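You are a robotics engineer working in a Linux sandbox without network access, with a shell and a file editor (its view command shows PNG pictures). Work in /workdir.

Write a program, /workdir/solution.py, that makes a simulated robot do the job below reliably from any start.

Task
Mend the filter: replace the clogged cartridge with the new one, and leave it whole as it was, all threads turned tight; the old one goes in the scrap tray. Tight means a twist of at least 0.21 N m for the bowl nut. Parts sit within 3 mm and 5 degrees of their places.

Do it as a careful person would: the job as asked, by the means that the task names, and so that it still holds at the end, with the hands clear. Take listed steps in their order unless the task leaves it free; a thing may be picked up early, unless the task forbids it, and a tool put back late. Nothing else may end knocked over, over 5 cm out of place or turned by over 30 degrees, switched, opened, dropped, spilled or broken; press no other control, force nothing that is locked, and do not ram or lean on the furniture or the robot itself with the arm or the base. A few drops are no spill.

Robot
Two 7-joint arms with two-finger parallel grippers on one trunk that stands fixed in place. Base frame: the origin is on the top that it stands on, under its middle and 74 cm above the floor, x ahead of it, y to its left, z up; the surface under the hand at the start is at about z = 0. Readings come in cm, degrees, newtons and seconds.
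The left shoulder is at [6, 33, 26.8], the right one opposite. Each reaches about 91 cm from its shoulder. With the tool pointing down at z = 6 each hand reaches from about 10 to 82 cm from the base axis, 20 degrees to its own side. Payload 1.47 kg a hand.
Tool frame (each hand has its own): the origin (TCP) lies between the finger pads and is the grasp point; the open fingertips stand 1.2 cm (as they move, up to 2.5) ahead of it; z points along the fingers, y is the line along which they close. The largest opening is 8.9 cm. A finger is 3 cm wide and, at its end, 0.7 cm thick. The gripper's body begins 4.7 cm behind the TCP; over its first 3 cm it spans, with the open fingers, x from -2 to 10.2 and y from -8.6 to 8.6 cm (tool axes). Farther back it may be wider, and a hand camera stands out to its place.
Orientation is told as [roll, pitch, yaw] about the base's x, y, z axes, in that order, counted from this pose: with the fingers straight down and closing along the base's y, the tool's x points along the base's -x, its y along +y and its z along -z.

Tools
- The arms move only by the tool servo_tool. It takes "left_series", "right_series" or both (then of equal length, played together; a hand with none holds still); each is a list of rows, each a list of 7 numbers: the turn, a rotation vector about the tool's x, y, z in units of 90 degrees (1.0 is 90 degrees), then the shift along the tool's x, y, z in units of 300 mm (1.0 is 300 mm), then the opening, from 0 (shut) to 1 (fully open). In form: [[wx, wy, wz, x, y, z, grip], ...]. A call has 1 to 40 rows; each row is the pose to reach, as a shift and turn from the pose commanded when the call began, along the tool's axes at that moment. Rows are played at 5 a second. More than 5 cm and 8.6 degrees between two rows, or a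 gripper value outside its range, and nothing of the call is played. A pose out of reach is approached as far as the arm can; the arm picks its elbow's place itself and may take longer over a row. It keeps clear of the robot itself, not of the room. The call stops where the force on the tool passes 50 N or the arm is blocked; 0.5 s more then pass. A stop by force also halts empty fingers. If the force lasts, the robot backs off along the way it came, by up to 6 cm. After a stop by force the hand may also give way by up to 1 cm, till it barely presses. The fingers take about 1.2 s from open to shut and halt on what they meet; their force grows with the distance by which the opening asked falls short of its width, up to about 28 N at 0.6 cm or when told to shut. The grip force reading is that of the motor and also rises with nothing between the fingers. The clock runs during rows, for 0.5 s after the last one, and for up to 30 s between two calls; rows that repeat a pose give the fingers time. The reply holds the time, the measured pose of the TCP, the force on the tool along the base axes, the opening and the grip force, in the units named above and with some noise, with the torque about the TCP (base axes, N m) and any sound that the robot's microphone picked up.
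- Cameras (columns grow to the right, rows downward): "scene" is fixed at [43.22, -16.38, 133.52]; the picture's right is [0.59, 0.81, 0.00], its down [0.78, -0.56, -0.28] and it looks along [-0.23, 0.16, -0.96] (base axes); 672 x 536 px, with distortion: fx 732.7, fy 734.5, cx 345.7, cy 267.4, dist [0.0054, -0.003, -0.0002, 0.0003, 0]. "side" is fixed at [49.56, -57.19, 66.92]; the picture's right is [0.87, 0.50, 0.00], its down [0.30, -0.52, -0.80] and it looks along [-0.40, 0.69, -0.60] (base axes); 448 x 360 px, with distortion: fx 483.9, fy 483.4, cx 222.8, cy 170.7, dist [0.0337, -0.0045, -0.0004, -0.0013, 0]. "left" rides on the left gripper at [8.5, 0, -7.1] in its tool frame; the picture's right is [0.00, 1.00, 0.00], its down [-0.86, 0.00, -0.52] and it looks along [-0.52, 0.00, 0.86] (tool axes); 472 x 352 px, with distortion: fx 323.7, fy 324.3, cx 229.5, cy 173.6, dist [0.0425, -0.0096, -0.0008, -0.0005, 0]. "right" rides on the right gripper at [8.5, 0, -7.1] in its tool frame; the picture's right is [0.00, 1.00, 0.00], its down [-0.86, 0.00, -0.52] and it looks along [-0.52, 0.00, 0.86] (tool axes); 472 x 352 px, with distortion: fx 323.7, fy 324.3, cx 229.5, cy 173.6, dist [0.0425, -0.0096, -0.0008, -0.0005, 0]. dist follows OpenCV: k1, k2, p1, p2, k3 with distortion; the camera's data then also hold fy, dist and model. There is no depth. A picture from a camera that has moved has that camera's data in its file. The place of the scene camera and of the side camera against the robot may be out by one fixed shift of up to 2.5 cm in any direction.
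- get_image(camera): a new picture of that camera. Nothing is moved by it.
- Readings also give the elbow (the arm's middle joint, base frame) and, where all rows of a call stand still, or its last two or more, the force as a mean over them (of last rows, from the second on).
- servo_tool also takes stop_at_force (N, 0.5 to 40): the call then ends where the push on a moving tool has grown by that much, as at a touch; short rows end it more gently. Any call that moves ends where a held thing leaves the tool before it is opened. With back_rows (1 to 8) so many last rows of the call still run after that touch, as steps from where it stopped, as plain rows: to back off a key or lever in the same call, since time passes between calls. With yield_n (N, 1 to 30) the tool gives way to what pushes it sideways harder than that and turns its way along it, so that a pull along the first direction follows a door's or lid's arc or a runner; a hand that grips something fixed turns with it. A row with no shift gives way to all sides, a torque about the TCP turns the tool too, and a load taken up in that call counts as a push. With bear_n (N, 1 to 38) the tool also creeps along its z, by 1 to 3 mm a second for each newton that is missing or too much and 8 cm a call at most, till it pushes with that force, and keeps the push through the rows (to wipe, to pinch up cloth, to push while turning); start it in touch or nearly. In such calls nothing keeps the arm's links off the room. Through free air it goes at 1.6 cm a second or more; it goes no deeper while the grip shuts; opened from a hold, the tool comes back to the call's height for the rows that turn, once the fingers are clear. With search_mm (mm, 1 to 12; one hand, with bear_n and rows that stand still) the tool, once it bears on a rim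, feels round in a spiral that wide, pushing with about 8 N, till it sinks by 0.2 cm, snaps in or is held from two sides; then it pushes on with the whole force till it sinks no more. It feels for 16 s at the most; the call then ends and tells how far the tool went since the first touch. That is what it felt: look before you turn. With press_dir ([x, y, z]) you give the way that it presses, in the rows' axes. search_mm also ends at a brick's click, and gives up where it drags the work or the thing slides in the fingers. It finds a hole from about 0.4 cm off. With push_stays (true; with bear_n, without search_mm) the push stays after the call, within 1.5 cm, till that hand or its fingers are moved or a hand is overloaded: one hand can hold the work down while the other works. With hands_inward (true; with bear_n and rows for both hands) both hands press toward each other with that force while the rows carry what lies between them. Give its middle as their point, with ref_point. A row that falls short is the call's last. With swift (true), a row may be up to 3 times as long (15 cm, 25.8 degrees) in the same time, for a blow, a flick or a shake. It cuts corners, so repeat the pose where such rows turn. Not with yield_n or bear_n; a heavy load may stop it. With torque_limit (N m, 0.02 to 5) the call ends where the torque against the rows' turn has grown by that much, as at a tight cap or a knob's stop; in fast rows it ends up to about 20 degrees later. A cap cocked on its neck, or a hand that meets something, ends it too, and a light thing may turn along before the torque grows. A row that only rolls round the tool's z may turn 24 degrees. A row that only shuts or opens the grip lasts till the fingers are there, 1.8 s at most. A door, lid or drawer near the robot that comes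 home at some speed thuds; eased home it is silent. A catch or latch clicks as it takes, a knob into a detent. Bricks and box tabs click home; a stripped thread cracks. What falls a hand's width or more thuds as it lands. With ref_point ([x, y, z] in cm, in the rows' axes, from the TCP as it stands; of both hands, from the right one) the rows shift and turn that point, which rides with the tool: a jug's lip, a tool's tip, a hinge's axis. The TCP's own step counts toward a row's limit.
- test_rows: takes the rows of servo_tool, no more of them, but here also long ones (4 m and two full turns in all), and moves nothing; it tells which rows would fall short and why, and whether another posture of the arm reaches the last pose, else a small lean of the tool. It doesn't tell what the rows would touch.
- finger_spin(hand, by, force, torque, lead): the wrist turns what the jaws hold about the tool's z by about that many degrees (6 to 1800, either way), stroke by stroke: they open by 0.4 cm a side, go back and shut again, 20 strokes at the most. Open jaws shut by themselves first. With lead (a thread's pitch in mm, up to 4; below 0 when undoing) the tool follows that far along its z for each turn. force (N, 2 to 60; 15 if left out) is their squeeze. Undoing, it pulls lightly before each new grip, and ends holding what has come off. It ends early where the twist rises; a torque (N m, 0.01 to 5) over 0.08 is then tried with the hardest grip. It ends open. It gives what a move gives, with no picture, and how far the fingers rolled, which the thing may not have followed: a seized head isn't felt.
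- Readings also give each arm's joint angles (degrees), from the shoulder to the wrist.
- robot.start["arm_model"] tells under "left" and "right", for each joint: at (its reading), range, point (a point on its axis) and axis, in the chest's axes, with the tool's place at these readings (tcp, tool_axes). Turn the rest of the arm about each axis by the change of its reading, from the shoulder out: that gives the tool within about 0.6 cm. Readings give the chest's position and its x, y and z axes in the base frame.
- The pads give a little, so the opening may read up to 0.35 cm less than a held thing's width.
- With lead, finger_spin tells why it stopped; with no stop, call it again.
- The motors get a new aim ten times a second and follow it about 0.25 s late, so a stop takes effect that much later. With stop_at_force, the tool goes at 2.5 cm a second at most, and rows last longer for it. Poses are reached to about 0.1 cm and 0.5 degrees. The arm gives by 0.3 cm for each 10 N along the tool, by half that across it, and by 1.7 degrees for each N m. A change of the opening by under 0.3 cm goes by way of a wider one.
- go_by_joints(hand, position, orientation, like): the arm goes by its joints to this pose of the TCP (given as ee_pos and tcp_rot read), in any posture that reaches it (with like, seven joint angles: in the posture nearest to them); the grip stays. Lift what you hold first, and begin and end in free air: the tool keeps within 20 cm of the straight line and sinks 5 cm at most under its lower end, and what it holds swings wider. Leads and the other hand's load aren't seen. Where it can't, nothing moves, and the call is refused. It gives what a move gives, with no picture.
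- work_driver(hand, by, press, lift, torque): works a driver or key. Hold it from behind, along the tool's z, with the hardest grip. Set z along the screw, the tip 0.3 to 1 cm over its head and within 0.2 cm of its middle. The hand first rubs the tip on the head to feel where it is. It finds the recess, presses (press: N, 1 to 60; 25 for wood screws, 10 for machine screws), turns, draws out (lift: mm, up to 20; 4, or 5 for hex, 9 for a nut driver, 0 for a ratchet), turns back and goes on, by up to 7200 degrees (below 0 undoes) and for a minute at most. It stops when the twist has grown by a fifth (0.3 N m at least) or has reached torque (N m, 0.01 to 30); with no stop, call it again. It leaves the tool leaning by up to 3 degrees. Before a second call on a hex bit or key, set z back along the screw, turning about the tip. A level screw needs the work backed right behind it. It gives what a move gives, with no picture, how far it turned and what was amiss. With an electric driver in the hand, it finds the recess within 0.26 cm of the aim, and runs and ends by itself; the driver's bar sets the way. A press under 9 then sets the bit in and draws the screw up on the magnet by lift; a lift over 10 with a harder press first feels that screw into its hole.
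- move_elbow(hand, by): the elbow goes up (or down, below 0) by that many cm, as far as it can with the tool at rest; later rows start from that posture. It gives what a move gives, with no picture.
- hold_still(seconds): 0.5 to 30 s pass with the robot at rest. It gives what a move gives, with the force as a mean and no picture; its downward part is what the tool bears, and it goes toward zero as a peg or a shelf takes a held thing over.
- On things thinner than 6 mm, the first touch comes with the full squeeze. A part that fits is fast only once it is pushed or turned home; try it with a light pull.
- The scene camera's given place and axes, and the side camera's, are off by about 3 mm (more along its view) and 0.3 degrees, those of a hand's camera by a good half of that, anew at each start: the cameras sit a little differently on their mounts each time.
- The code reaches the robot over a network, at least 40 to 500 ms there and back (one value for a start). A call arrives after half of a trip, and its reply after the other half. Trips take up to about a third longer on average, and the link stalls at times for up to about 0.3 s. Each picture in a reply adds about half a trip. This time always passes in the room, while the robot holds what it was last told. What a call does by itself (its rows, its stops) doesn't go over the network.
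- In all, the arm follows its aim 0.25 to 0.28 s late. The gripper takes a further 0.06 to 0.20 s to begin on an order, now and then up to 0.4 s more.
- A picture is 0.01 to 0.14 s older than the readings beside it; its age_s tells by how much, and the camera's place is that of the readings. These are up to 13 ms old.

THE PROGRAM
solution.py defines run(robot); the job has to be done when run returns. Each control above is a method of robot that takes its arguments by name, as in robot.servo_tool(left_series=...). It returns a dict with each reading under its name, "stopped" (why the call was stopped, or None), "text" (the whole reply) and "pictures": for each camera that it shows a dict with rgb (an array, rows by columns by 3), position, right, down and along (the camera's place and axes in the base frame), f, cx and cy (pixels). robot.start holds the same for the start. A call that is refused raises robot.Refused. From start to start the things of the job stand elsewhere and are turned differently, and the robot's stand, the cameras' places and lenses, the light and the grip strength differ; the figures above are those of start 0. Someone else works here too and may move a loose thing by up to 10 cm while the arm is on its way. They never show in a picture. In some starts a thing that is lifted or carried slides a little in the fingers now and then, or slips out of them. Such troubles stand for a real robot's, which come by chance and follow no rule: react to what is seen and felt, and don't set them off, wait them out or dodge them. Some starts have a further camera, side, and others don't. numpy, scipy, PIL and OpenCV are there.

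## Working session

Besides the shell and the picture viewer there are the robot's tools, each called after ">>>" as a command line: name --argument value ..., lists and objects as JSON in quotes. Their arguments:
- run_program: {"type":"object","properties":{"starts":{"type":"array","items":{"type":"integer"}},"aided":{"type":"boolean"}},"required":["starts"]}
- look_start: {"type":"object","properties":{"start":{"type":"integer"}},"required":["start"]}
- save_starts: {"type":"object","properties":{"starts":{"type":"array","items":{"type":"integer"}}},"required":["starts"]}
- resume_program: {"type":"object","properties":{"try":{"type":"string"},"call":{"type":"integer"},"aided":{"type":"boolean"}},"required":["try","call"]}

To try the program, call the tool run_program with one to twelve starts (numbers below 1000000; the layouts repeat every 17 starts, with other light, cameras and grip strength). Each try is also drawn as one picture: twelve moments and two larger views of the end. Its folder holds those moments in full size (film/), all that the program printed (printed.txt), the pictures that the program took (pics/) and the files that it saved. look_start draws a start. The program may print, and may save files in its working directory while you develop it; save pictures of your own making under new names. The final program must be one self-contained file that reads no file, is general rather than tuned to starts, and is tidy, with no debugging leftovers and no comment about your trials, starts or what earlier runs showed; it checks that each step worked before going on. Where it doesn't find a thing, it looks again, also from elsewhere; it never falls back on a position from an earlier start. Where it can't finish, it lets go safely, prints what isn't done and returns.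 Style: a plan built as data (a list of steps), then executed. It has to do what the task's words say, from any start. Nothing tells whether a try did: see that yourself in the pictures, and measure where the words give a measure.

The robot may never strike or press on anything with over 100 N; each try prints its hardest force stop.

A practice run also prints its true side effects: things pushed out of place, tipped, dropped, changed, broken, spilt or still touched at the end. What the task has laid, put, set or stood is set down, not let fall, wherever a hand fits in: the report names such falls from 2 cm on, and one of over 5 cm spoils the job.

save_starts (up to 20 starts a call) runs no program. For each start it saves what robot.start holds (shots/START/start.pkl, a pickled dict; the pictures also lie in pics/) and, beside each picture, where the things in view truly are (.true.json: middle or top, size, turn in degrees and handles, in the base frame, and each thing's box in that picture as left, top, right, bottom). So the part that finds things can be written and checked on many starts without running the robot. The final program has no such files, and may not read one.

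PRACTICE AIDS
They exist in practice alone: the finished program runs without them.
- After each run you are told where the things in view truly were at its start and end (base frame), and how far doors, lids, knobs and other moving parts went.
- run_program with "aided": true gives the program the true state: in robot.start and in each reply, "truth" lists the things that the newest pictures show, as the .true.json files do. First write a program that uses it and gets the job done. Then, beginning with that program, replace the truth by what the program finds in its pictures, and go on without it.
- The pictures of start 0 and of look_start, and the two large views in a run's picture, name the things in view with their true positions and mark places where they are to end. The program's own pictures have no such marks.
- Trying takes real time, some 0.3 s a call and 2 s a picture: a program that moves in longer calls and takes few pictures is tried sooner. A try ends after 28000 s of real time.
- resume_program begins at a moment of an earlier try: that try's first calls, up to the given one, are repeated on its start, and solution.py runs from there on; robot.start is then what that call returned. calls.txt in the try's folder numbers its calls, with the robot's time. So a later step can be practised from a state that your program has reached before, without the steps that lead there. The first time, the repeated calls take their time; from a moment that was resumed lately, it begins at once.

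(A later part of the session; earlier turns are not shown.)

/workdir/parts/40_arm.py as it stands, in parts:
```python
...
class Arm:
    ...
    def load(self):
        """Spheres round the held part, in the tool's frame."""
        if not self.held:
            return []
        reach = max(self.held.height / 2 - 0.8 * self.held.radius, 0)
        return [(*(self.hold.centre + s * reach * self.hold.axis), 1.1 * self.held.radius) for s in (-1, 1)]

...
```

```bash
cd /workdir && ls && ls parts dev runs shots && cat parts/00_head.py parts/10_body.py
```

```text
dev
mont.py
parts
pics
runs
shots
solution.py
start0
v
dev:
caps.py
feas.py
lib0.py
ovl.py
rect.py
t1.py

parts:
00_head.py
10_body.py
20_room.py
40_arm.py

runs:
002_start1
003_start1
004_start1
005_start1
006_start12
008_start13
008_start2
009_start2
010_start22
010_start5
011_start1
012_start1
013_start1

shots:
0
1
10
1003
1009
1015
11
12
13
14
15
16
17
19
2
20
21
22
23
24
25
26
27
28
29
3
30
31
32
33
4
5
6
7
8
9
"""Replace the cartridge of a vacuum filter. Lengths are in cm, angles in degrees."""
import heapq
from dataclasses import dataclass

import cv2
import numpy as np
from numpy.linalg import norm
from scipy.optimize import least_squares
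from scipy.spatial.distance import cdist
from scipy.spatial.transform import Rotation

UP = np.array([0.0, 0.0, 1.0])
DOWNWARD = np.diag([-1.0, 1.0, -1.0])


def unit(v):
    return v / norm(v, axis=-1, keepdims=True)


def about(axis, degrees):
    """Rotation matrices about "x", "y" or "z", for one angle or an array of them."""
    angle = np.radians(degrees)
    k = "xyz".index(axis)
    i, j = (k + 1) % 3, (k + 2) % 3
    rot = np.zeros(np.shape(angle) + (3, 3))
    rot[..., k, k] = 1
    rot[..., i, i] = rot[..., j, j] = np.cos(angle)
    rot[..., j, i] = np.sin(angle)
    rot[..., i, j] = -np.sin(angle)
    return rot


def pointing_down(yaw):
    return about("z", yaw) @ DOWNWARD


def heading(degrees):
    return about("z", degrees)[..., 0]


def bearing(v):
    return float(np.degrees(np.arctan2(v[1], v[0])))


def angle_between(a, b):
    return float(np.degrees(np.arccos(np.clip(np.dot(a, b), -1, 1))))


def tipping(a, b):
    """The least rotation that takes direction a to direction b."""
    return Rotation.align_vectors([b], [a])[0].as_matrix()


def at_height(point, z):
    return np.array([point[0], point[1], z], float)


class Setback(Exception):
    """Something did not work out; the step may be tried again."""


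# ---------------------------------------------------------------- the robot's body
# The right arm stretched upward, seen from its shoulder; the left arm is its mirror image.

SIDES = ("left", "right")
SHOULDER = np.array([6.0, -33.0, 26.8])
MIRROR = {"left": np.array([1.0, -1.0, 1.0]), "right": np.ones(3)}
JOINT_POINTS = np.array([[0, 0, 0], [0, 0, 0], [0, 0, 29.3], [5.25, 0, 29.3],
                         [-2.5, 0, 63.55], [-2.5, 0, 63.55], [-10.1, 0, 73.25]])
TCP_POINT = np.array([-10.1, 0, 88.25])
JOINT_LOW = np.array([-175, -116, -175, -3, -175, -95, -175.0])
JOINT_HIGH = np.array([175, 118, 175, 181, 175, 178, 175.0])
FULL_OPENING = 8.9
TOOL = 8

# Capsules: link, one end, other end, radius. Link TOOL is given in the tool's frame.
LINK_CAPSULES = [
    (0, (0, 0, -24), (0, 0, -12), 4.9), (0, (-7, 0, -24), (-7, 0, -24), 3.0),
    (0, (0, 0, -28), (0, 0, -28), 6.6), (1, (0, 0, -8), (0, 0, 0), 4.8),
    (2, (0, 0, 0), (0, 8.5, 0), 5.0), (2, (0, 9.5, 4), (0, 9.5, 7), 4.2),
    (2, (0, 8.5, 11), (0, 0, 11), 4.8), (2, (0, 0, 15), (0, 0, 20), 4.5),
    (3, (1, 0, 24), (3, -1, 27), 4.4), (3, (5.25, 0.5, 29.3), (5.25, -7, 29.3), 4.6),
    (4, (1.5, -7.5, 33), (-2.5, -7.5, 37), 4.0), (4, (-2.5, -3.5, 37), (-2.5, -3.5, 37), 4.2),
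    (4, (-2.5, 0, 36), (-2.5, 0, 47), 4.2), (5, (-2.5, -3, 50), (-2.5, -7, 59), 3.3),
    (5, (-2.5, -7, 63.55), (-2.5, -3, 63.55), 3.6), (6, (-2.5, 1, 63.55), (-10.1, 0, 63.55), 3.9),
    (6, (-10.1, 0, 67), (-10.1, 0, 73), 4.1),
    (TOOL, (0, -1.5, -11.5), (0, 1.5, -11.5), 3.6), (TOOL, (0, -2.5, -7), (0, 2.5, -7), 2.4),
    (TOOL, (9, 0, -8), (9, 0, -8), 2.0), (TOOL, (6.3, 0, -11), (6.3, 0, -11), 1.3),
    (TOOL, (-4, 0, -10), (-4, 0, -10), 2.7)]
MAST_CAPSULES = [((-1, 0, 10), (-20, 0, 80), 1.8), ((0, 0, 1.5), (0, 0, 2.5), 5.3),
                 ((-9, 0, 9), (4, 0, 9), 3.0), ((-17, -6, 86), (-17, 6, 86), 9.0)]


def beads(a, b, radius):
    """Centres of the spheres that stand for a capsule."""
    return np.linspace(a, b, 1 + int(np.ceil(norm(np.subtract(b, a)) / (0.9 * radius))))


_spheres = [(link, c, r) for link, a, b, r in LINK_CAPSULES for c in beads(a, b, r)]
BODY_LINK, BODY_CENTRE, BODY_RADIUS = (np.array(column) for column in zip(*_spheres))
MAST = np.array([(*c, r) for a, b, r in MAST_CAPSULES for c in beads(a, b, max(r, 2.5))])


def fingertip(width):
    """How far the fingertips stand ahead of the TCP at this opening."""
    return float(np.interp(width, [0, 3, 5.5, 7.5, FULL_OPENING], [2.5, 2.45, 2.15, 1.7, 1.2]))


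def link_frames(side, joints):
    """Rotations and translations of all links and of the tool, for a batch of postures."""
    joints = np.atleast_2d(joints)
    rot = np.tile(np.eye(3), (len(joints), 1, 1))
    pos = np.tile(SHOULDER, (len(joints), 1))
    rots, places = [rot], [pos]
    for j, point in enumerate(JOINT_POINTS):
        turned = rot @ about("zy"[j % 2], joints[:, j])
        pos, rot = pos + rot @ point - turned @ point, turned
        rots.append(rot)
        places.append(pos)
    rots.append(rot * [-1, -1, 1])
    places.append(pos + rot @ TCP_POINT)
    flip = MIRROR[side]
    return np.stack(rots, 1) * flip * flip[:, None], np.stack(places, 1) * flip


def tool_pose(side, joints):
    rots, places = link_frames(side, joints)
    return places[0, TOOL], rots[0, TOOL]


def body_spheres(side, joints, width, load=()):
    """Centres (posture, sphere, 3), radii and links; load: spheres in the tool's frame."""
    extra = [(0, s * y, z, r) for s in (-1, 1) for y, z, r in (
        (width / 2 + 2.6, -5.5, 1.6), (width / 2 + 0.9, -2.8, 1.5))]
    extra += [(x, s * (width / 2 + 0.3), fingertip(width) - back, 0.8)
              for s in (-1, 1) for x in (-0.8, 0.8) for back in (0.8, 2.4)]
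    extra = np.array(extra + list(load))
    links = np.r_[BODY_LINK, [TOOL] * len(extra)]
    local = np.vstack([BODY_CENTRE * MIRROR[side], extra[:, :3]])
    rots, places = link_frames(side, joints)
    centres = np.einsum("nsij,sj->nsi", rots[:, links], local) + places[:, links]
    return centres, np.r_[BODY_RADIUS, extra[:, 3]], links


def postures(side, pos, rot, step=10):
    """Joint angles that reach a pose, sampled round the last joint; NaN where there are none."""
    flip = MIRROR[side]
    pos, rot = np.asarray(pos) * flip - SHOULDER, rot * flip * flip[:, None]
    q7 = np.tile(np.arange(-170.0, 171, step), 2)
    branch = np.repeat([1, -1], len(q7) // 2)
    link6 = (rot * [-1, -1, 1]) @ about("z", -q7)
    wrist = pos + link6 @ (JOINT_POINTS[5] - TCP_POINT)
    upper, fore = JOINT_POINTS[3], JOINT_POINTS[5] - JOINT_POINTS[3]
    span = norm(wrist, axis=1)
    out, axis6 = wrist / span[:, None], link6[:, :, 1]
    with np.errstate(invalid="ignore", divide="ignore"):
        bend = np.arccos((span ** 2 - upper @ upper - fore @ fore) / (2 * norm(upper) * norm(fore)))
        q4 = np.degrees(bend + np.arctan2(upper[0], upper[2]) - np.arctan2(fore[0], fore[2]))
        inner = upper + about("y", q4) @ fore
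        slope = np.degrees(np.arctan2(inner[:, 0], inner[:, 2]))
        along = (axis6 * out).sum(1)
        across = unit(axis6 - along[:, None] * out)
        share = -along / np.tan(np.radians(q4 - slope)) / np.sqrt(1 - along ** 2)
        sag = share[:, None] * across + (branch * np.sqrt(1 - share ** 2))[:, None] * np.cross(out, across)
        link3 = np.stack([sag, np.cross(out, sag), out], 2) @ about("y", -slope)
        hand = (link3 @ about("y", q4)).transpose(0, 2, 1) @ link6
        found = [np.column_stack([
            np.degrees(np.arctan2(s * link3[:, 1, 2], s * link3[:, 0, 2])),
            np.degrees(s * np.arccos(link3[:, 2, 2])),
            np.degrees(np.arctan2(s * link3[:, 2, 1], -s * link3[:, 2, 0])), q4,
            np.degrees(np.arctan2(-hand[:, 0, 1], hand[:, 1, 1])),
            np.degrees(np.arctan2(-hand[:, 2, 0], hand[:, 2, 2])), q7]) for s in (1, -1)]
    return np.vstack(found)


def joint_slack(joints):
    """Degrees from each joint to the nearer end of its range."""
    return np.minimum(joints - JOINT_LOW, JOINT_HIGH - joints)


def sphere_gaps(centres, radii, others):
    """Gaps (posture, sphere) to the nearest of a fixed set of spheres (x, y, z, radius)."""
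    gaps = cdist(centres.reshape(-1, 3), others[:, :3]) - others[:, 3]
    return gaps.min(1).reshape(centres.shape[:2]) - radii


def own_gap(centres, radii, links):
    """The least gap between those links of one arm that can meet."""
    a, b = np.nonzero((links[:, None] >= 4) & (links <= np.minimum(links[:, None] - 3, 4)))
    return (norm(centres[:, a] - centres[:, b], axis=2) - radii[a] - radii[b]).min(1)
```

```bash
cd /workdir && cat parts/20_room.py parts/40_arm.py
```

```text
# ---------------------------------------------------------------- the things on the bench

@dataclass(frozen=True)
class Part:
    name: str
    radius: float
    height: float
    seat: float         # height of its foot when it is in the filter
    grip: float         # height of the TCP over its middle when it is held
    opening: float      # how far the fingers open to pass it


NUT = Part("bowl nut", 1.5, 1.78, 10.27, 1.9, 5.0)
BOWL = Part("filter bowl", 2.78, 6.27, 4.0, 3.1, 8.2)
OLD = Part("clogged cartridge", 2.0, 5.5, 4.0, 2.75, 6.6)
NEW = Part("new cartridge", 2.0, 5.5, 4.0, 2.75, 6.6)

ROD_TOP = 11.65
THREAD_START = 10.87    # height of the nut's foot where its thread begins to bite
THREAD_PITCH = 0.1
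TRAY_HALF = np.array([8.5, 6.5])
TRAY_HEIGHT, TRAY_FLOOR = 3.5, 0.4
PLATE_HALF, PLATE_TOP = np.array([9.5, 5.0]), 0.4
SHEET_WIDTH, SHEET_RISE, SHEET_RUN, SHEET_DEPTH = 42.0, 26.5, 14.0, 19.3
BENCH_LOW, BENCH_HIGH = np.array([-70, -30]), np.array([70, 60])    # from the plate bolted to it


@dataclass
class Pose:
    """Where a round part is: its middle, and its axis from foot to top."""
    centre: np.ndarray
    axis: np.ndarray

    def carried(self, pos, rot):
        return Pose(pos + rot @ self.centre, rot @ self.axis)

    def seen_from(self, pos, rot):
        return Pose(rot.T @ (self.centre - pos), rot.T @ self.axis)


@dataclass
class Site:
    """A place and a direction on the bench top."""
    origin: np.ndarray
    yaw: float

    def to_base(self, points):
        return self.origin + np.asarray(points, float) @ about("z", self.yaw).T

    def to_local(self, points):
        return (points - self.origin) @ about("z", self.yaw)

    def covers(self, points, half):
        return (np.abs(self.to_local(points)[..., :2]) < half).all(-1)

    def box(self, centre, half, lean=0.0, rounding=0.0):
        return Solid(self.to_base(centre), about("z", self.yaw) @ about("x", lean), np.array(half), rounding)


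@dataclass
class Solid:
    """A box that is grown and rounded about its z; with no width it is a cylinder."""
    centre: np.ndarray
    rot: np.ndarray
    half: np.ndarray
    rounding: float

    def gaps(self, points):
        d = np.abs((points - self.centre) @ self.rot) - self.half
        side = norm(np.maximum(d[..., :2], 0), axis=-1) + np.minimum(d[..., :2].max(-1), 0) - self.rounding
        inside = np.minimum(np.maximum(side, d[..., 2]), 0)
        return np.hypot(np.maximum(side, 0), np.maximum(d[..., 2], 0)) + inside


class Room:
    """What has been seen of the bench."""

    def __init__(self):
        self.plate = self.tray = self.leaflet = None
        self.fitted = {NUT, BOWL, OLD}
        self.loose = {}

    def place_of(self, part):
        return Pose(at_height(self.plate.origin, part.seat + part.height / 2), UP)

    def floor_at(self, points):
        floor = np.zeros(np.shape(points)[:-1])
        for site, half, z in ((self.tray, TRAY_HALF, TRAY_FLOOR), (self.plate, PLATE_HALF, PLATE_TOP)):
            if site:
                floor = np.where(site.covers(points, half), z, floor)
        return floor

    def edge_gap(self, points):
        local = self.plate.to_local(points)[..., :2]
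        return np.minimum(local - BENCH_LOW, BENCH_HIGH - local).min(-1)

    def solids(self, ignore=None):
        solids, poses = [], dict(self.loose)
        if self.plate:
            poses.update({part: self.place_of(part) for part in self.fitted})
            if ignore in self.fitted:
                poses = self.loose
            solids += [self.plate.box((0, BENCH_HIGH[1] + 20, 0), (200, 20, 200)),
                       self.plate.box((0, 0, 2.35), (0, 0, 2.35), rounding=3.4),
                       self.plate.box((0, 0, 1.6), (8.2, 0.9, 1.6))]
            if ignore not in self.fitted:
                solids.append(self.plate.box((0, 0, ROD_TOP / 2), (0, 0, ROD_TOP / 2), rounding=0.3))
        if self.tray:
            x, y, z = *TRAY_HALF, TRAY_HEIGHT / 2
            solids += [self.tray.box((s * (x - 0.2), 0, z), (0.2, y, z)) for s in (-1, 1)]
            solids += [self.tray.box((0, s * (y - 0.2), z), (x, 0.2, z)) for s in (-1, 1)]
        if self.leaflet:
            wide = SHEET_WIDTH / 2 + 1
            solids += [self.leaflet.box((0, SHEET_RUN / 2, SHEET_RISE / 2),
                                        (wide, np.hypot(SHEET_RUN, SHEET_RISE) / 2, 1),
                                        lean=bearing((SHEET_RUN, SHEET_RISE))),
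                       self.leaflet.box((0, SHEET_DEPTH - 5, 10), (wide, 5, 10)),
                       self.leaflet.box((0, SHEET_DEPTH / 2, 0), (wide, SHEET_DEPTH / 2, 1))]
        return solids + [Solid(pose.centre, tipping(UP, pose.axis), np.array([0, 0, part.height / 2]), part.radius)
                         for part, pose in poses.items() if part != ignore]

    def gaps(self, points, ignore=None):
        gaps = np.full(np.shape(points)[:-1], 99.0)
        for solid in self.solids(ignore):
            gaps = np.minimum(gaps, solid.gaps(points))
        return gaps


# ---------------------------------------------------------------- planning and moving an arm

# Gaps are told for: the robot to itself, the arm to the room, the hand to things, the hand to the top.
LEAST_GAPS = np.array([1.2, 2.0, 0.3, -0.3])
TRAVEL_GAPS = np.array([2.5, 3.0, 2.0, 2.0])
EASY_GAPS = np.array([4.5, 6.0, 2.5, -0.3])


@dataclass
class Stance:
    """A way of the arm to pass through a few tool poses that lie close together."""
    cost: float
    poses: list
    joints: np.ndarray


class Link:
    """The line to the robot, with its latest readings."""

    def __init__(self, robot):
        self.robot, self.reading = robot, dict(robot.start)

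    def call(self, control, **arguments):
        try:
            reply = getattr(self.robot, control)(**arguments)
        except self.robot.Refused as refusal:
            raise Setback(f"{control} was refused: {refusal}") from None
        self.reading.update(reply)
        return reply

    def read(self, side, name):
        return np.array(self.reading[f"{side}_{name}"], float)

    def spheres(self, side):
        centres, radii, _ = body_spheres(side, self.read(side, "joint angles"), self.read(side, "grip_width"))
        return np.c_[centres[0], radii]


class Arm:
    def __init__(self, link, room, side):
        self.link, self.room, self.side = link, room, side
        self.other_side = SIDES[1 - SIDES.index(side)]
        self.aim = self.pos, self.rot
        self.opening = min(self.width, FULL_OPENING)
        self.held = self.hold = None    # the part in the fingers, and its pose in the tool's frame

    pos = property(lambda self: self.link.read(self.side, "ee_pos"))
    joints = property(lambda self: self.link.read(self.side, "joint angles"))
    width = property(lambda self: float(self.link.read(self.side, "grip_width")))
    force = property(lambda self: self.link.read(self.side, "wrist_force"))
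    twist = property(lambda self: self.link.read(self.side, "ft_torque")[2])

    @property
    def rot(self):
        return Rotation.from_euler("xyz", self.link.read(self.side, "tcp_rot"), degrees=True).as_matrix() @ DOWNWARD

    def load(self):
        """Spheres round the held part, in the tool's frame."""
        if not self.held:
            return []
        reach = max(self.held.height / 2 - 0.8 * self.held.radius, 0)
        return [(*(self.hold.centre + s * reach * self.hold.axis), 1.1 * self.held.radius) for s in (-1, 1)]

    def gaps(self, joints, width, load=(), ignore=None, alone=False):
        """The four gaps of each posture; alone counts only the column of the other arm."""
        centres, radii, links = body_spheres(self.side, joints, width, load)
        other = self.link.spheres(self.other_side)
        other = np.vstack([other[:(BODY_LINK < 2).sum()] if alone else other, MAST])
        own = own_gap(centres, radii, links)
        centres, radii, hand = centres[:, links >= 2], radii[links >= 2], links[links >= 2] == TOOL
        room, top = self.room.gaps(centres, ignore) - radii, centres[..., 2] - radii
        return np.column_stack([np.minimum(own, sphere_gaps(centres, radii, other).min(1) + 0.5),
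                                np.minimum(room, top)[:, ~hand].min(1),
                                room[:, hand].min(1), top[:, hand].min(1)])

    def stance(self, choices, width, ignore=None, spin=0, alone=False):
        """The easiest of the choices (lists of tool poses), with room to roll by spin; or None."""
        joints = np.concatenate([np.stack([postures(self.side, *pose) for pose in poses], 1) for poses in choices])
        choice = np.repeat(np.arange(len(choices)), len(joints) // len(choices))
        if spin:
            rolls = np.outer(np.linspace(0, -spin, 7)[1:] * MIRROR[self.side][1], np.eye(7)[6])
            joints = np.concatenate([joints, joints[:, -1:] + rolls], 1)
        slack = joint_slack(joints).min(1)
        fit = (slack > 6).all(1) & (np.ptp(joints[..., :6], axis=1) < 90).all(1)
        joints, choice, slack = joints[fit], choice[fit], slack[fit]
        if not len(joints):
            return None
        elbow_axis = link_frames(self.side, joints[:, -1])[0][:, 3, 2, 1]
        cost = (4 * elbow_axis ** 2 + 1.5 * (1 - np.cos(np.radians(joints[:, -1, [2, 4]]))) @ [0.5, 1]
                + (np.maximum(1 - slack / [30, 25, 30, 15, 30, 25, 70], 0) ** 2).sum(1) * 4
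                + norm(joints[:, 0] - self.joints, axis=1) / 250)
        best = None
        for batch in np.array_split(np.argsort(cost), 1 + len(cost) // 50):
            if best and cost[batch[0]] >= best.cost:
                break
            gaps = self.gaps(joints[batch].reshape(-1, 7), width, (), ignore, alone)
            gaps = gaps.reshape(len(batch), -1, 4).min(1)
            total = cost[batch] + np.maximum(EASY_GAPS - gaps, 0) ** 2 @ [0.6, 0.2, 1.0, 0]
            total[(gaps < LEAST_GAPS).any(1)] = np.inf
            k = total.argmin()
            if total[k] < (best.cost if best else np.inf):
                best = Stance(total[k], choices[choice[batch[k]]], joints[batch[k]])
        return best

    def waypoints(self, start, goal):
        """Postures for a route to pass through: over its ends, between them, and scattered."""
        rng = np.random.default_rng(0)
        nodes = []
        for share in (0, 0.25, 0.5, 0.75, 1):
            between = start + share * (goal - start)
            pos, rot = tool_pose(self.side, between)
            outward = unit(at_height(pos - SHOULDER * MIRROR[self.side], 0))
            for rise in (0, 3, 6, 10, 15, 21, 28, 36):
                for out in (0, 6, 14):
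                    found = postures(self.side, pos + rise * UP + out * outward, rot, 5)
                    away = np.nan_to_num(norm(found - between, axis=1), nan=np.inf)
                    if away.min() < np.inf and rise + out:
                        nodes += [np.r_[found[away.argmin(), :6], roll] for roll in {start[6], goal[6], between[6]}]
        for spread in (15, 30, 50):
            nodes += list(start + rng.random((120, 7)) * (goal - start) + rng.normal(0, spread, (120, 7)))
        nodes = np.array(nodes)
        return nodes[(joint_slack(nodes) > 5).all(1)]

    def route(self, goal):
        """Postures that lead to the goal along clear straight lines in joint space."""
        start, load = self.joints, self.load()
        ends = np.array([start, goal])
        end_gaps = self.gaps(ends, self.width, load)
        upright = max(-0.75, link_frames(self.side, ends)[0][:, TOOL, 2, 2].max() + 0.15) if load else 0.3

        def clear(joints):
            away = cdist(joints, ends, "chebyshev")[..., None]
            need = np.minimum(TRAVEL_GAPS, (end_gaps - 0.4 + 0.03 * away).min(1))
            level = link_frames(self.side, joints)[0][:, TOOL, 2, 2] < upright
            return (self.gaps(joints, self.width, load) >= need).all(1) & level

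        def passable(a, b):
            line = np.linspace(a, b, 3 + int(np.abs(b - a).max() / 2))
            return clear(line[2::5]).all() and clear(line).all()

        if passable(start, goal):
            return [start, goal]
        nodes = self.waypoints(start, goal)
        nodes = np.vstack([ends, nodes[clear(nodes)]])
        lengths = cdist(nodes, nodes, w=[1, 1.5, 0.7, 1, 0.5, 0.5, 0.2])
        queue, parent = [(0.0, 0.0, 0, 0)], {}
        for _ in range(20000):
            if not queue or 1 in parent:
                break
            _, length, node, before = heapq.heappop(queue)
            if node in parent or (node and not passable(nodes[before], nodes[node])):
                continue
            parent[node] = before
            for k in set(range(len(nodes))) - set(parent):
                so_far = length + lengths[node, k] + 5
                heapq.heappush(queue, (so_far + 1.3 * lengths[k, 1], so_far, k, node))
        if 1 not in parent:
            raise Setback(f"no clear way for the {self.side} arm")
        path = [1]
        while path[-1]:
            path.append(parent[path[-1]])
        return list(nodes[path[::-1]])

    def travel(self, goal):
        path = self.route(goal)
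        for a, b in zip(path, path[1:]):
            self.swing(a, b)

    def swing(self, start, goal):
        """One straight line in joint space, cut up so that the robot has no reason for a detour."""
        track = link_frames(self.side, np.linspace(start, goal, 15))[1][:, TOOL]
        bulge = norm(track - np.linspace(track[0], track[-1], 15), axis=1).max()
        if bulge > 12 or track[:, 2].min() < track[[0, -1], 2].min() - 3 or np.abs(goal - start).max() > 150:
            self.swing(start, (start + goal) / 2)
            self.swing((start + goal) / 2, goal)
            return
        pos, rot = tool_pose(self.side, goal)
        angles = Rotation.from_matrix(rot @ DOWNWARD).as_euler("xyz", degrees=True)
        reply = self.link.call("go_by_joints", hand=self.side, position=pos.tolist(),
                               orientation=angles.tolist(), like=goal.tolist())
        if self.moved(reply, pos, rot):
            raise Setback(f"the {self.side} arm was stopped: {reply['stopped']}")

    def moved(self, reply, pos, rot):
        """Keeps track of the aim and the held part after a move; tells whether it was stopped."""
        short = "out of reach" in reply["text"]
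        self.aim = (self.pos, self.rot) if reply["stopped"] or short else (pos, rot)
        if self.held and self.width < min(2 * self.held.radius, self.held.height) - 0.7:
            part, self.held = self.held, None
            raise Setback(f"the {part.name} slipped out of the fingers")
        if short and norm(self.pos - pos) > 0.3:
            raise Setback(f"the {self.side} arm fell short")
        return bool(reply["stopped"])

    def play(self, poses, **options):
        """Plays tool poses (position, rotation, opening) as rows; tells whether they were stopped."""
        pos, rot = self.aim
        rows = [[*(Rotation.from_matrix(rot.T @ r).as_rotvec(degrees=True) / 90).tolist(),
                 *(rot.T @ (p - pos) / 30).tolist(), float(opening / FULL_OPENING)] for p, r, opening in poses]
        reply = self.link.call("servo_tool", **{f"{self.side}_series": rows}, **options)
        self.opening = poses[-1][2]
        return self.moved(reply, *poses[-1][:2])

    def line(self, pos, rot=None, step=2.0, turn=6.0, **options):
        """Moves the tool straight to a pose, by so much a row; tells whether it was stopped."""
        start, start_rot = self.aim
        swing = Rotation.from_matrix(start_rot.T @ (start_rot if rot is None else rot)).as_rotvec()
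        count = int(np.clip(np.ceil(max(norm(pos - start) / step, np.degrees(norm(swing)) / turn)), 1, 40))
        return self.play([(start + (pos - start) * share, start_rot @ Rotation.from_rotvec(swing * share).as_matrix(),
                           self.opening) for share in np.arange(1, count + 1) / count], **options)

    def shift(self, by, **options):
        return self.line(self.aim[0] + by, **options)

    def roll(self, degrees, rise=0.0, turn=22.0, **options):
        """Turns about the tool's z, clockwise as seen from behind the hand."""
        return self.line(self.aim[0] + rise * UP, self.aim[1] @ about("z", degrees), turn=turn, **options)

    def settle(self, pos, rot=None, within=0.05):
        """Goes to a pose close by and trims away what the joints' play leaves over."""
        self.line(pos, rot, step=0.6, stop_at_force=8)
        for _ in range(4):
            miss = pos - self.pos
            if norm(miss * [1, 1, 0.4]) < within or norm(miss) > 0.6:
                break
            self.shift(0.7 * miss)

    def open_to(self, opening):
        if opening:
            self.held = None
        self.play([(*self.aim, opening)])
```

```bash
cd /workdir && cat dev/lib0.py dev/t1.py dev/feas.py mont.py; nproc; free -g
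```

```text
import numpy as np, cv2, pickle
from scipy.spatial.transform import Rotation as Rot
R0=np.diag([-1.,1,-1])
def ori(yaw=0,pitch=0,roll=0): return Rot.from_euler('xyz',[roll,pitch,yaw],degrees=True).as_matrix()@R0
class H:
    def __init__(s,robot,side):
        s.r=robot;s.side=side;s.last=robot.start;s.g=min(1,robot.start[side+'_grip_width']/8.9);s.n=0
    @property
    def p(s): return np.array(s.last[s.side+'_ee_pos'],float)
    @property
    def R(s):
        r=s.last[s.side+'_tcp_rot'];return ori(r[2],r[1],r[0])
    def show(s,tag,full=False):
        L=s.last;k=s.side+'_'
        print(tag,'t',L['clock'],L[k+'ee_pos'],L[k+'tcp_rot'],'F',L[k+'wrist_force'],'T',L[k+'ft_torque'],'w',L[k+'grip_width'],L[k+'finger_force'],'q',L[k+'joint angles'],'STOP',L['stopped'])
        ex=[l for l in L['text'].split('\n') if not l.startswith(('left_','right_','chest','clock'))]
        if ex: print('    ',' | '.join(ex))
    def servo(s,rows,**kw):
        s.last=s.r.servo_tool(**{s.side+'_series':[list(map(float,r)) for r in rows]},**kw);return s.last
    def rows(s,p,R=None,g=None,step=4,turn=8):
        R=s.R if R is None else R
        if g is not None: s.g=g
        d=s.R.T@(np.array(p,float)-s.p);w=Rot.from_matrix(s.R.T@R).as_rotvec(degrees=True)
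        n=max(1,int(np.ceil(max(np.linalg.norm(d)/step,np.linalg.norm(w)/turn))))
        return [[*(w*k/n/90),*(d*k/n/30),s.g] for k in range(1,n+1)]
    def move(s,p,R=None,g=None,step=4,turn=8,**kw):
        return s.servo(s.rows(p,R,g,step,turn)[:40],**kw)
    def grip(s,g,n=1):
        s.g=g;return s.servo([[0]*6+[g]]*n)
    def pic(s,cam=None,name=None):
        cam=cam or s.side
        r=s.r.get_image(camera=cam);p=r['pictures'][cam]
        s.n+=1
        pickle.dump(dict(pic=p,pos=s.p,R=s.R,truth=r.get('truth'),w=s.last[s.side+'_grip_width']),open(f'{name or "p"}_{s.n:02d}.pkl','wb'))
        return p
def truth(r,name):
    T=r['truth'];T=T['things'] if isinstance(T,dict) else T
    for t in T:
        if t['name']==name: return np.array(t.get('centre',t.get('top')),float)
def T(h,*names):
    r=h.last
    for t in r['truth']:
        if t['name'] in names: print('      truth',t['name'],t['centre'],t['yaw'],t['tilt'],t['foot_top_z'])
def run(robot):
    h=H(robot,'left');Z=UP;c=np.array([45,11,0.])
    def sh(tag):
        L=h.last;print(tag,L['clock'],h.p,L['left_tcp_rot'],'F',L['left_wrist_force'],'T',L['left_ft_torque'],L['left_grip_width'],L['left_finger_force'],(L['stopped'] or '')[:70])
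    def go(p,yaw):
        R=pointing_down(yaw);Q=postures('left',p,R,2);q=Q[np.argmin(np.abs(Q[:,[2,4]]).sum(1))]
        h.last=robot.go_by_joints(hand='left',position=list(map(float,p)),orientation=[0,0,yaw],like=q.tolist());sh('go')
    def rel(d,n=1,**kw):
        h.servo([[0,0,0,*(h.R.T@np.array(d)/30*k/n),h.g] for k in range(1,n+1)],**kw)

    def turn(a,n=1,dz=0,hold=0,**kw):
        h.servo([[0,0,a/90*min(k,n)/n,0,0,dz/30*min(k,n)/n,h.g] for k in range(1,n+1+hold)],**kw)
    h.grip(0);sh('grip')
    for k in range(5): turn(-3,hold=3);sh('undo3')
    turn(-90,5);sh('undo90');T(h,'bowl nut')
    turn(150,7,torque_limit=.12);sh('fast');T(h,'bowl nut')
    h.last=robot.hold_still(seconds=1);sh('hold');h.last=robot.hold_still(seconds=1);sh('hold')
    turn(-60,5);sh('undo');T(h,'bowl nut')
    turn(80,27,torque_limit=.3);sh('slow');T(h,'bowl nut')
    h.last=robot.hold_still(seconds=1);sh('hold');h.last=robot.hold_still(seconds=1);sh('hold')
    for k in range(24):
        turn(3,hold=3);sh('more')
        ex=[l for l in h.last['text'].split('\n') if not l.startswith(('left','right_','chest','clock'))]
        if ex: print(ex)
    T(h,'bowl nut')
import pickle,json,time,sys
src=''.join(open(f'/workdir/parts/{f}').read() for f in ('00_head.py','10_body.py','20_room.py','40_arm.py'))
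exec(src)
np.set_printoptions(precision=1,suppress=True,linewidth=200)
class Fake: pass
for i in range(17):
    s=pickle.load(open(f'shots/{i}/start.pkl','rb'));r=Fake();r.start=s
    th={t['name']:t for t in json.load(open(f'shots/{i}/pics/000_scene.true.json'))['things']}
    room=Room();room.plate=Site(at_height(th['bowl nut']['centre'],0),th['bowl nut']['yaw']);room.tray=Site(at_height(th['scrap']['top'],0),th['scrap']['yaw'])
    room.loose[NEW]=Pose(np.array(th['new cartridge']['centre']),UP)
    L=th.get('vacuum filter leaflet')
    if L: room.leaflet=Site(at_height(L['centre'],0)-about('z',L['yaw'])@[0,9.65,0],L['yaw'])
    link=Link(r)
    for name,c,zs,w,ig,spin in (('nut',room.plate.origin,(17,13),4.5,NUT,150),('bowl',room.plate.origin,(20,10.2),8.2,BOWL,0),('tray',room.tray.origin,(13,5.9),6.6,OLD,0),('new',room.loose[NEW].centre,(11,5.5),6.6,NEW,0)):
        out=f'{i} {name:4} '
        for side in SIDES:
            arm=Arm(link,room,side);az=bearing(c-SHOULDER*MIRROR[side]);t=time.time()
            st=arm.stance([[(at_height(c,z),pointing_down(az+y)) for z in zs] for y in range(0,360,10)],w,ig,spin,alone=True)
            out+=f'| {side[0]} '+('-' if not st else f'{st.cost:.1f} {st.joints[1].round().astype(int)} {arm.gaps(st.joints,w,(),ig,True).min(0)[0]:.1f}' if st.cost>2 else f'{st.cost:.1f}')+' '
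        if name!='bowl' or i in(3,4,9,12): print(out)
import sys,cv2,numpy as np
def mont(ims,cols,out,scale=1):
    h=max(i.shape[0] for i in ims);w=max(i.shape[1] for i in ims)
    rows=(len(ims)+cols-1)//cols
    M=np.zeros((rows*h,cols*w,3),np.uint8)
    for k,i in enumerate(ims): M[k//cols*h:k//cols*h+i.shape[0],k%cols*w:k%cols*w+i.shape[1]]=i
    if scale!=1: M=cv2.resize(M,None,fx=scale,fy=scale,interpolation=cv2.INTER_CUBIC if scale>1 else cv2.INTER_AREA)
    cv2.imwrite(out,M)
if __name__=='__main__':
    mont([cv2.imread(f) for f in sys.argv[4:]],int(sys.argv[2]),sys.argv[1],float(sys.argv[3]))
2
               total        used        free      shared  buff/cache   available
Mem:               3           0           3           0           0           3
Swap:              0           0           0
```

```bash
cd /workdir && python3 mont.py v/a.png 3 1 shots/{0,1,2,3,4,5}/pics/000_scene.png && python3 mont.py v/b.png 3 1 shots/{6,7,8,9,10,11}/pics/000_scene.png && python3 mont.py v/c.png 3 1 shots/{12,13,14,15,16,17}/pics/000_scene.png; python3 - <<'E'
import json
for i in range(17):
    th=json.load(open(f'shots/{i}/pics/000_scene.true.json'))['things']
    print(i,[(t['name'][:9],t.get('centre',t.get('top'))[:2],t['yaw']) for t in th if t['name'] in('bowl nut','new cartridge','scrap tray','vacuum filter leaflet')])
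E
```

```text
0 [('new cartr', [10.3, 20.6], -147.0), ('bowl nut', [16.0, 5.0], 90.0), ('scrap tra', [15.0, -17.0], 90.0)]
1 [('new cartr', [20.5, 7.3], 99.0), ('bowl nut', [45.0, 11.0], -180.0), ('vacuum fi', [57.3, -23.8], -170.0), ('scrap tra', [67.0, 10.0], 180.0)]
2 [('new cartr', [22.2, 27.6], 173.0), ('bowl nut', [16.0, 15.0], 90.0)]
3 [('new cartr', [37.0, -37.6], -125.0), ('bowl nut', [19.0, -25.0], -90.0), ('vacuum fi', [57.5, -21.6], -79.0), ('scrap tra', [20.0, -3.0], -90.0)]
4 [('new cartr', [20.5, -46.8], -43.0), ('bowl nut', [24.0, -30.0], -90.0), ('vacuum fi', [51.0, -42.7], -79.0), ('scrap tra', [25.0, -8.0], -90.0)]
5 [('new cartr', [44.2, 18.0], -141.0), ('bowl nut', [45.0, 11.0], 180.0), ('vacuum fi', [56.5, -16.7], 164.0)]
6 [('new cartr', [27.2, 23.1], 1.0), ('bowl nut', [45.0, 11.0], 180.0), ('vacuum fi', [36.9, -11.7], 177.0), ('scrap tra', [67.0, 10.0], 180.0)]
7 [('new cartr', [23.3, 31.6], -26.0), ('bowl nut', [31.1, 25.5], -135.0), ('scrap tra', [47.4, 40.3], -135.0), ('vacuum fi', [62.3, 12.7], -119.0)]
8 [('new cartr', [18.1, -51.7], -111.0), ('bowl nut', [24.0, -30.0], -90.0), ('vacuum fi', [60.7, -41.3], -109.0), ('scrap tra', [25.0, -8.0], -90.0)]
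9 [('new cartr', [24.7, 25.8], 0.0), ('bowl nut', [16.0, 20.0], 90.0), ('scrap tra', [15.0, -2.0], 90.0)]
10 [('new cartr', [32.9, 4.0], 108.0), ('bowl nut', [45.0, 11.0], 180.0), ('vacuum fi', [57.0, -13.0], -173.0), ('scrap tra', [67.0, 10.0], 180.0)]
11 [('new cartr', [23.2, -44.1], 162.0), ('bowl nut', [24.0, -30.0], -90.0), ('scrap tra', [25.0, -8.0], -90.0), ('vacuum fi', [58.1, -34.7], -77.0)]
12 [('new cartr', [2.0, -17.4], -26.0), ('bowl nut', [9.0, -5.0], -90.0), ('vacuum fi', [40.9, -9.6], -107.0)]
13 [('new cartr', [30.0, 24.1], 134.0), ('bowl nut', [16.0, 10.0], 90.0)]
14 [('new cartr', [19.8, -44.4], -165.0), ('bowl nut', [19.0, -25.0], -90.0), ('scrap tra', [20.0, -3.0], -90.0)]
15 [('new cartr', [35.8, 20.6], 31.0), ('bowl nut', [45.0, 11.0], 180.0), ('vacuum fi', [40.2, -13.9], 176.0)]
16 [('new cartr', [26.6, -54.4], 100.0), ('bowl nut', [19.0, -25.0], -90.0), ('vacuum fi', [46.0, -19.2], -86.0), ('scrap tra', [20.0, -3.0], -90.0)]
```

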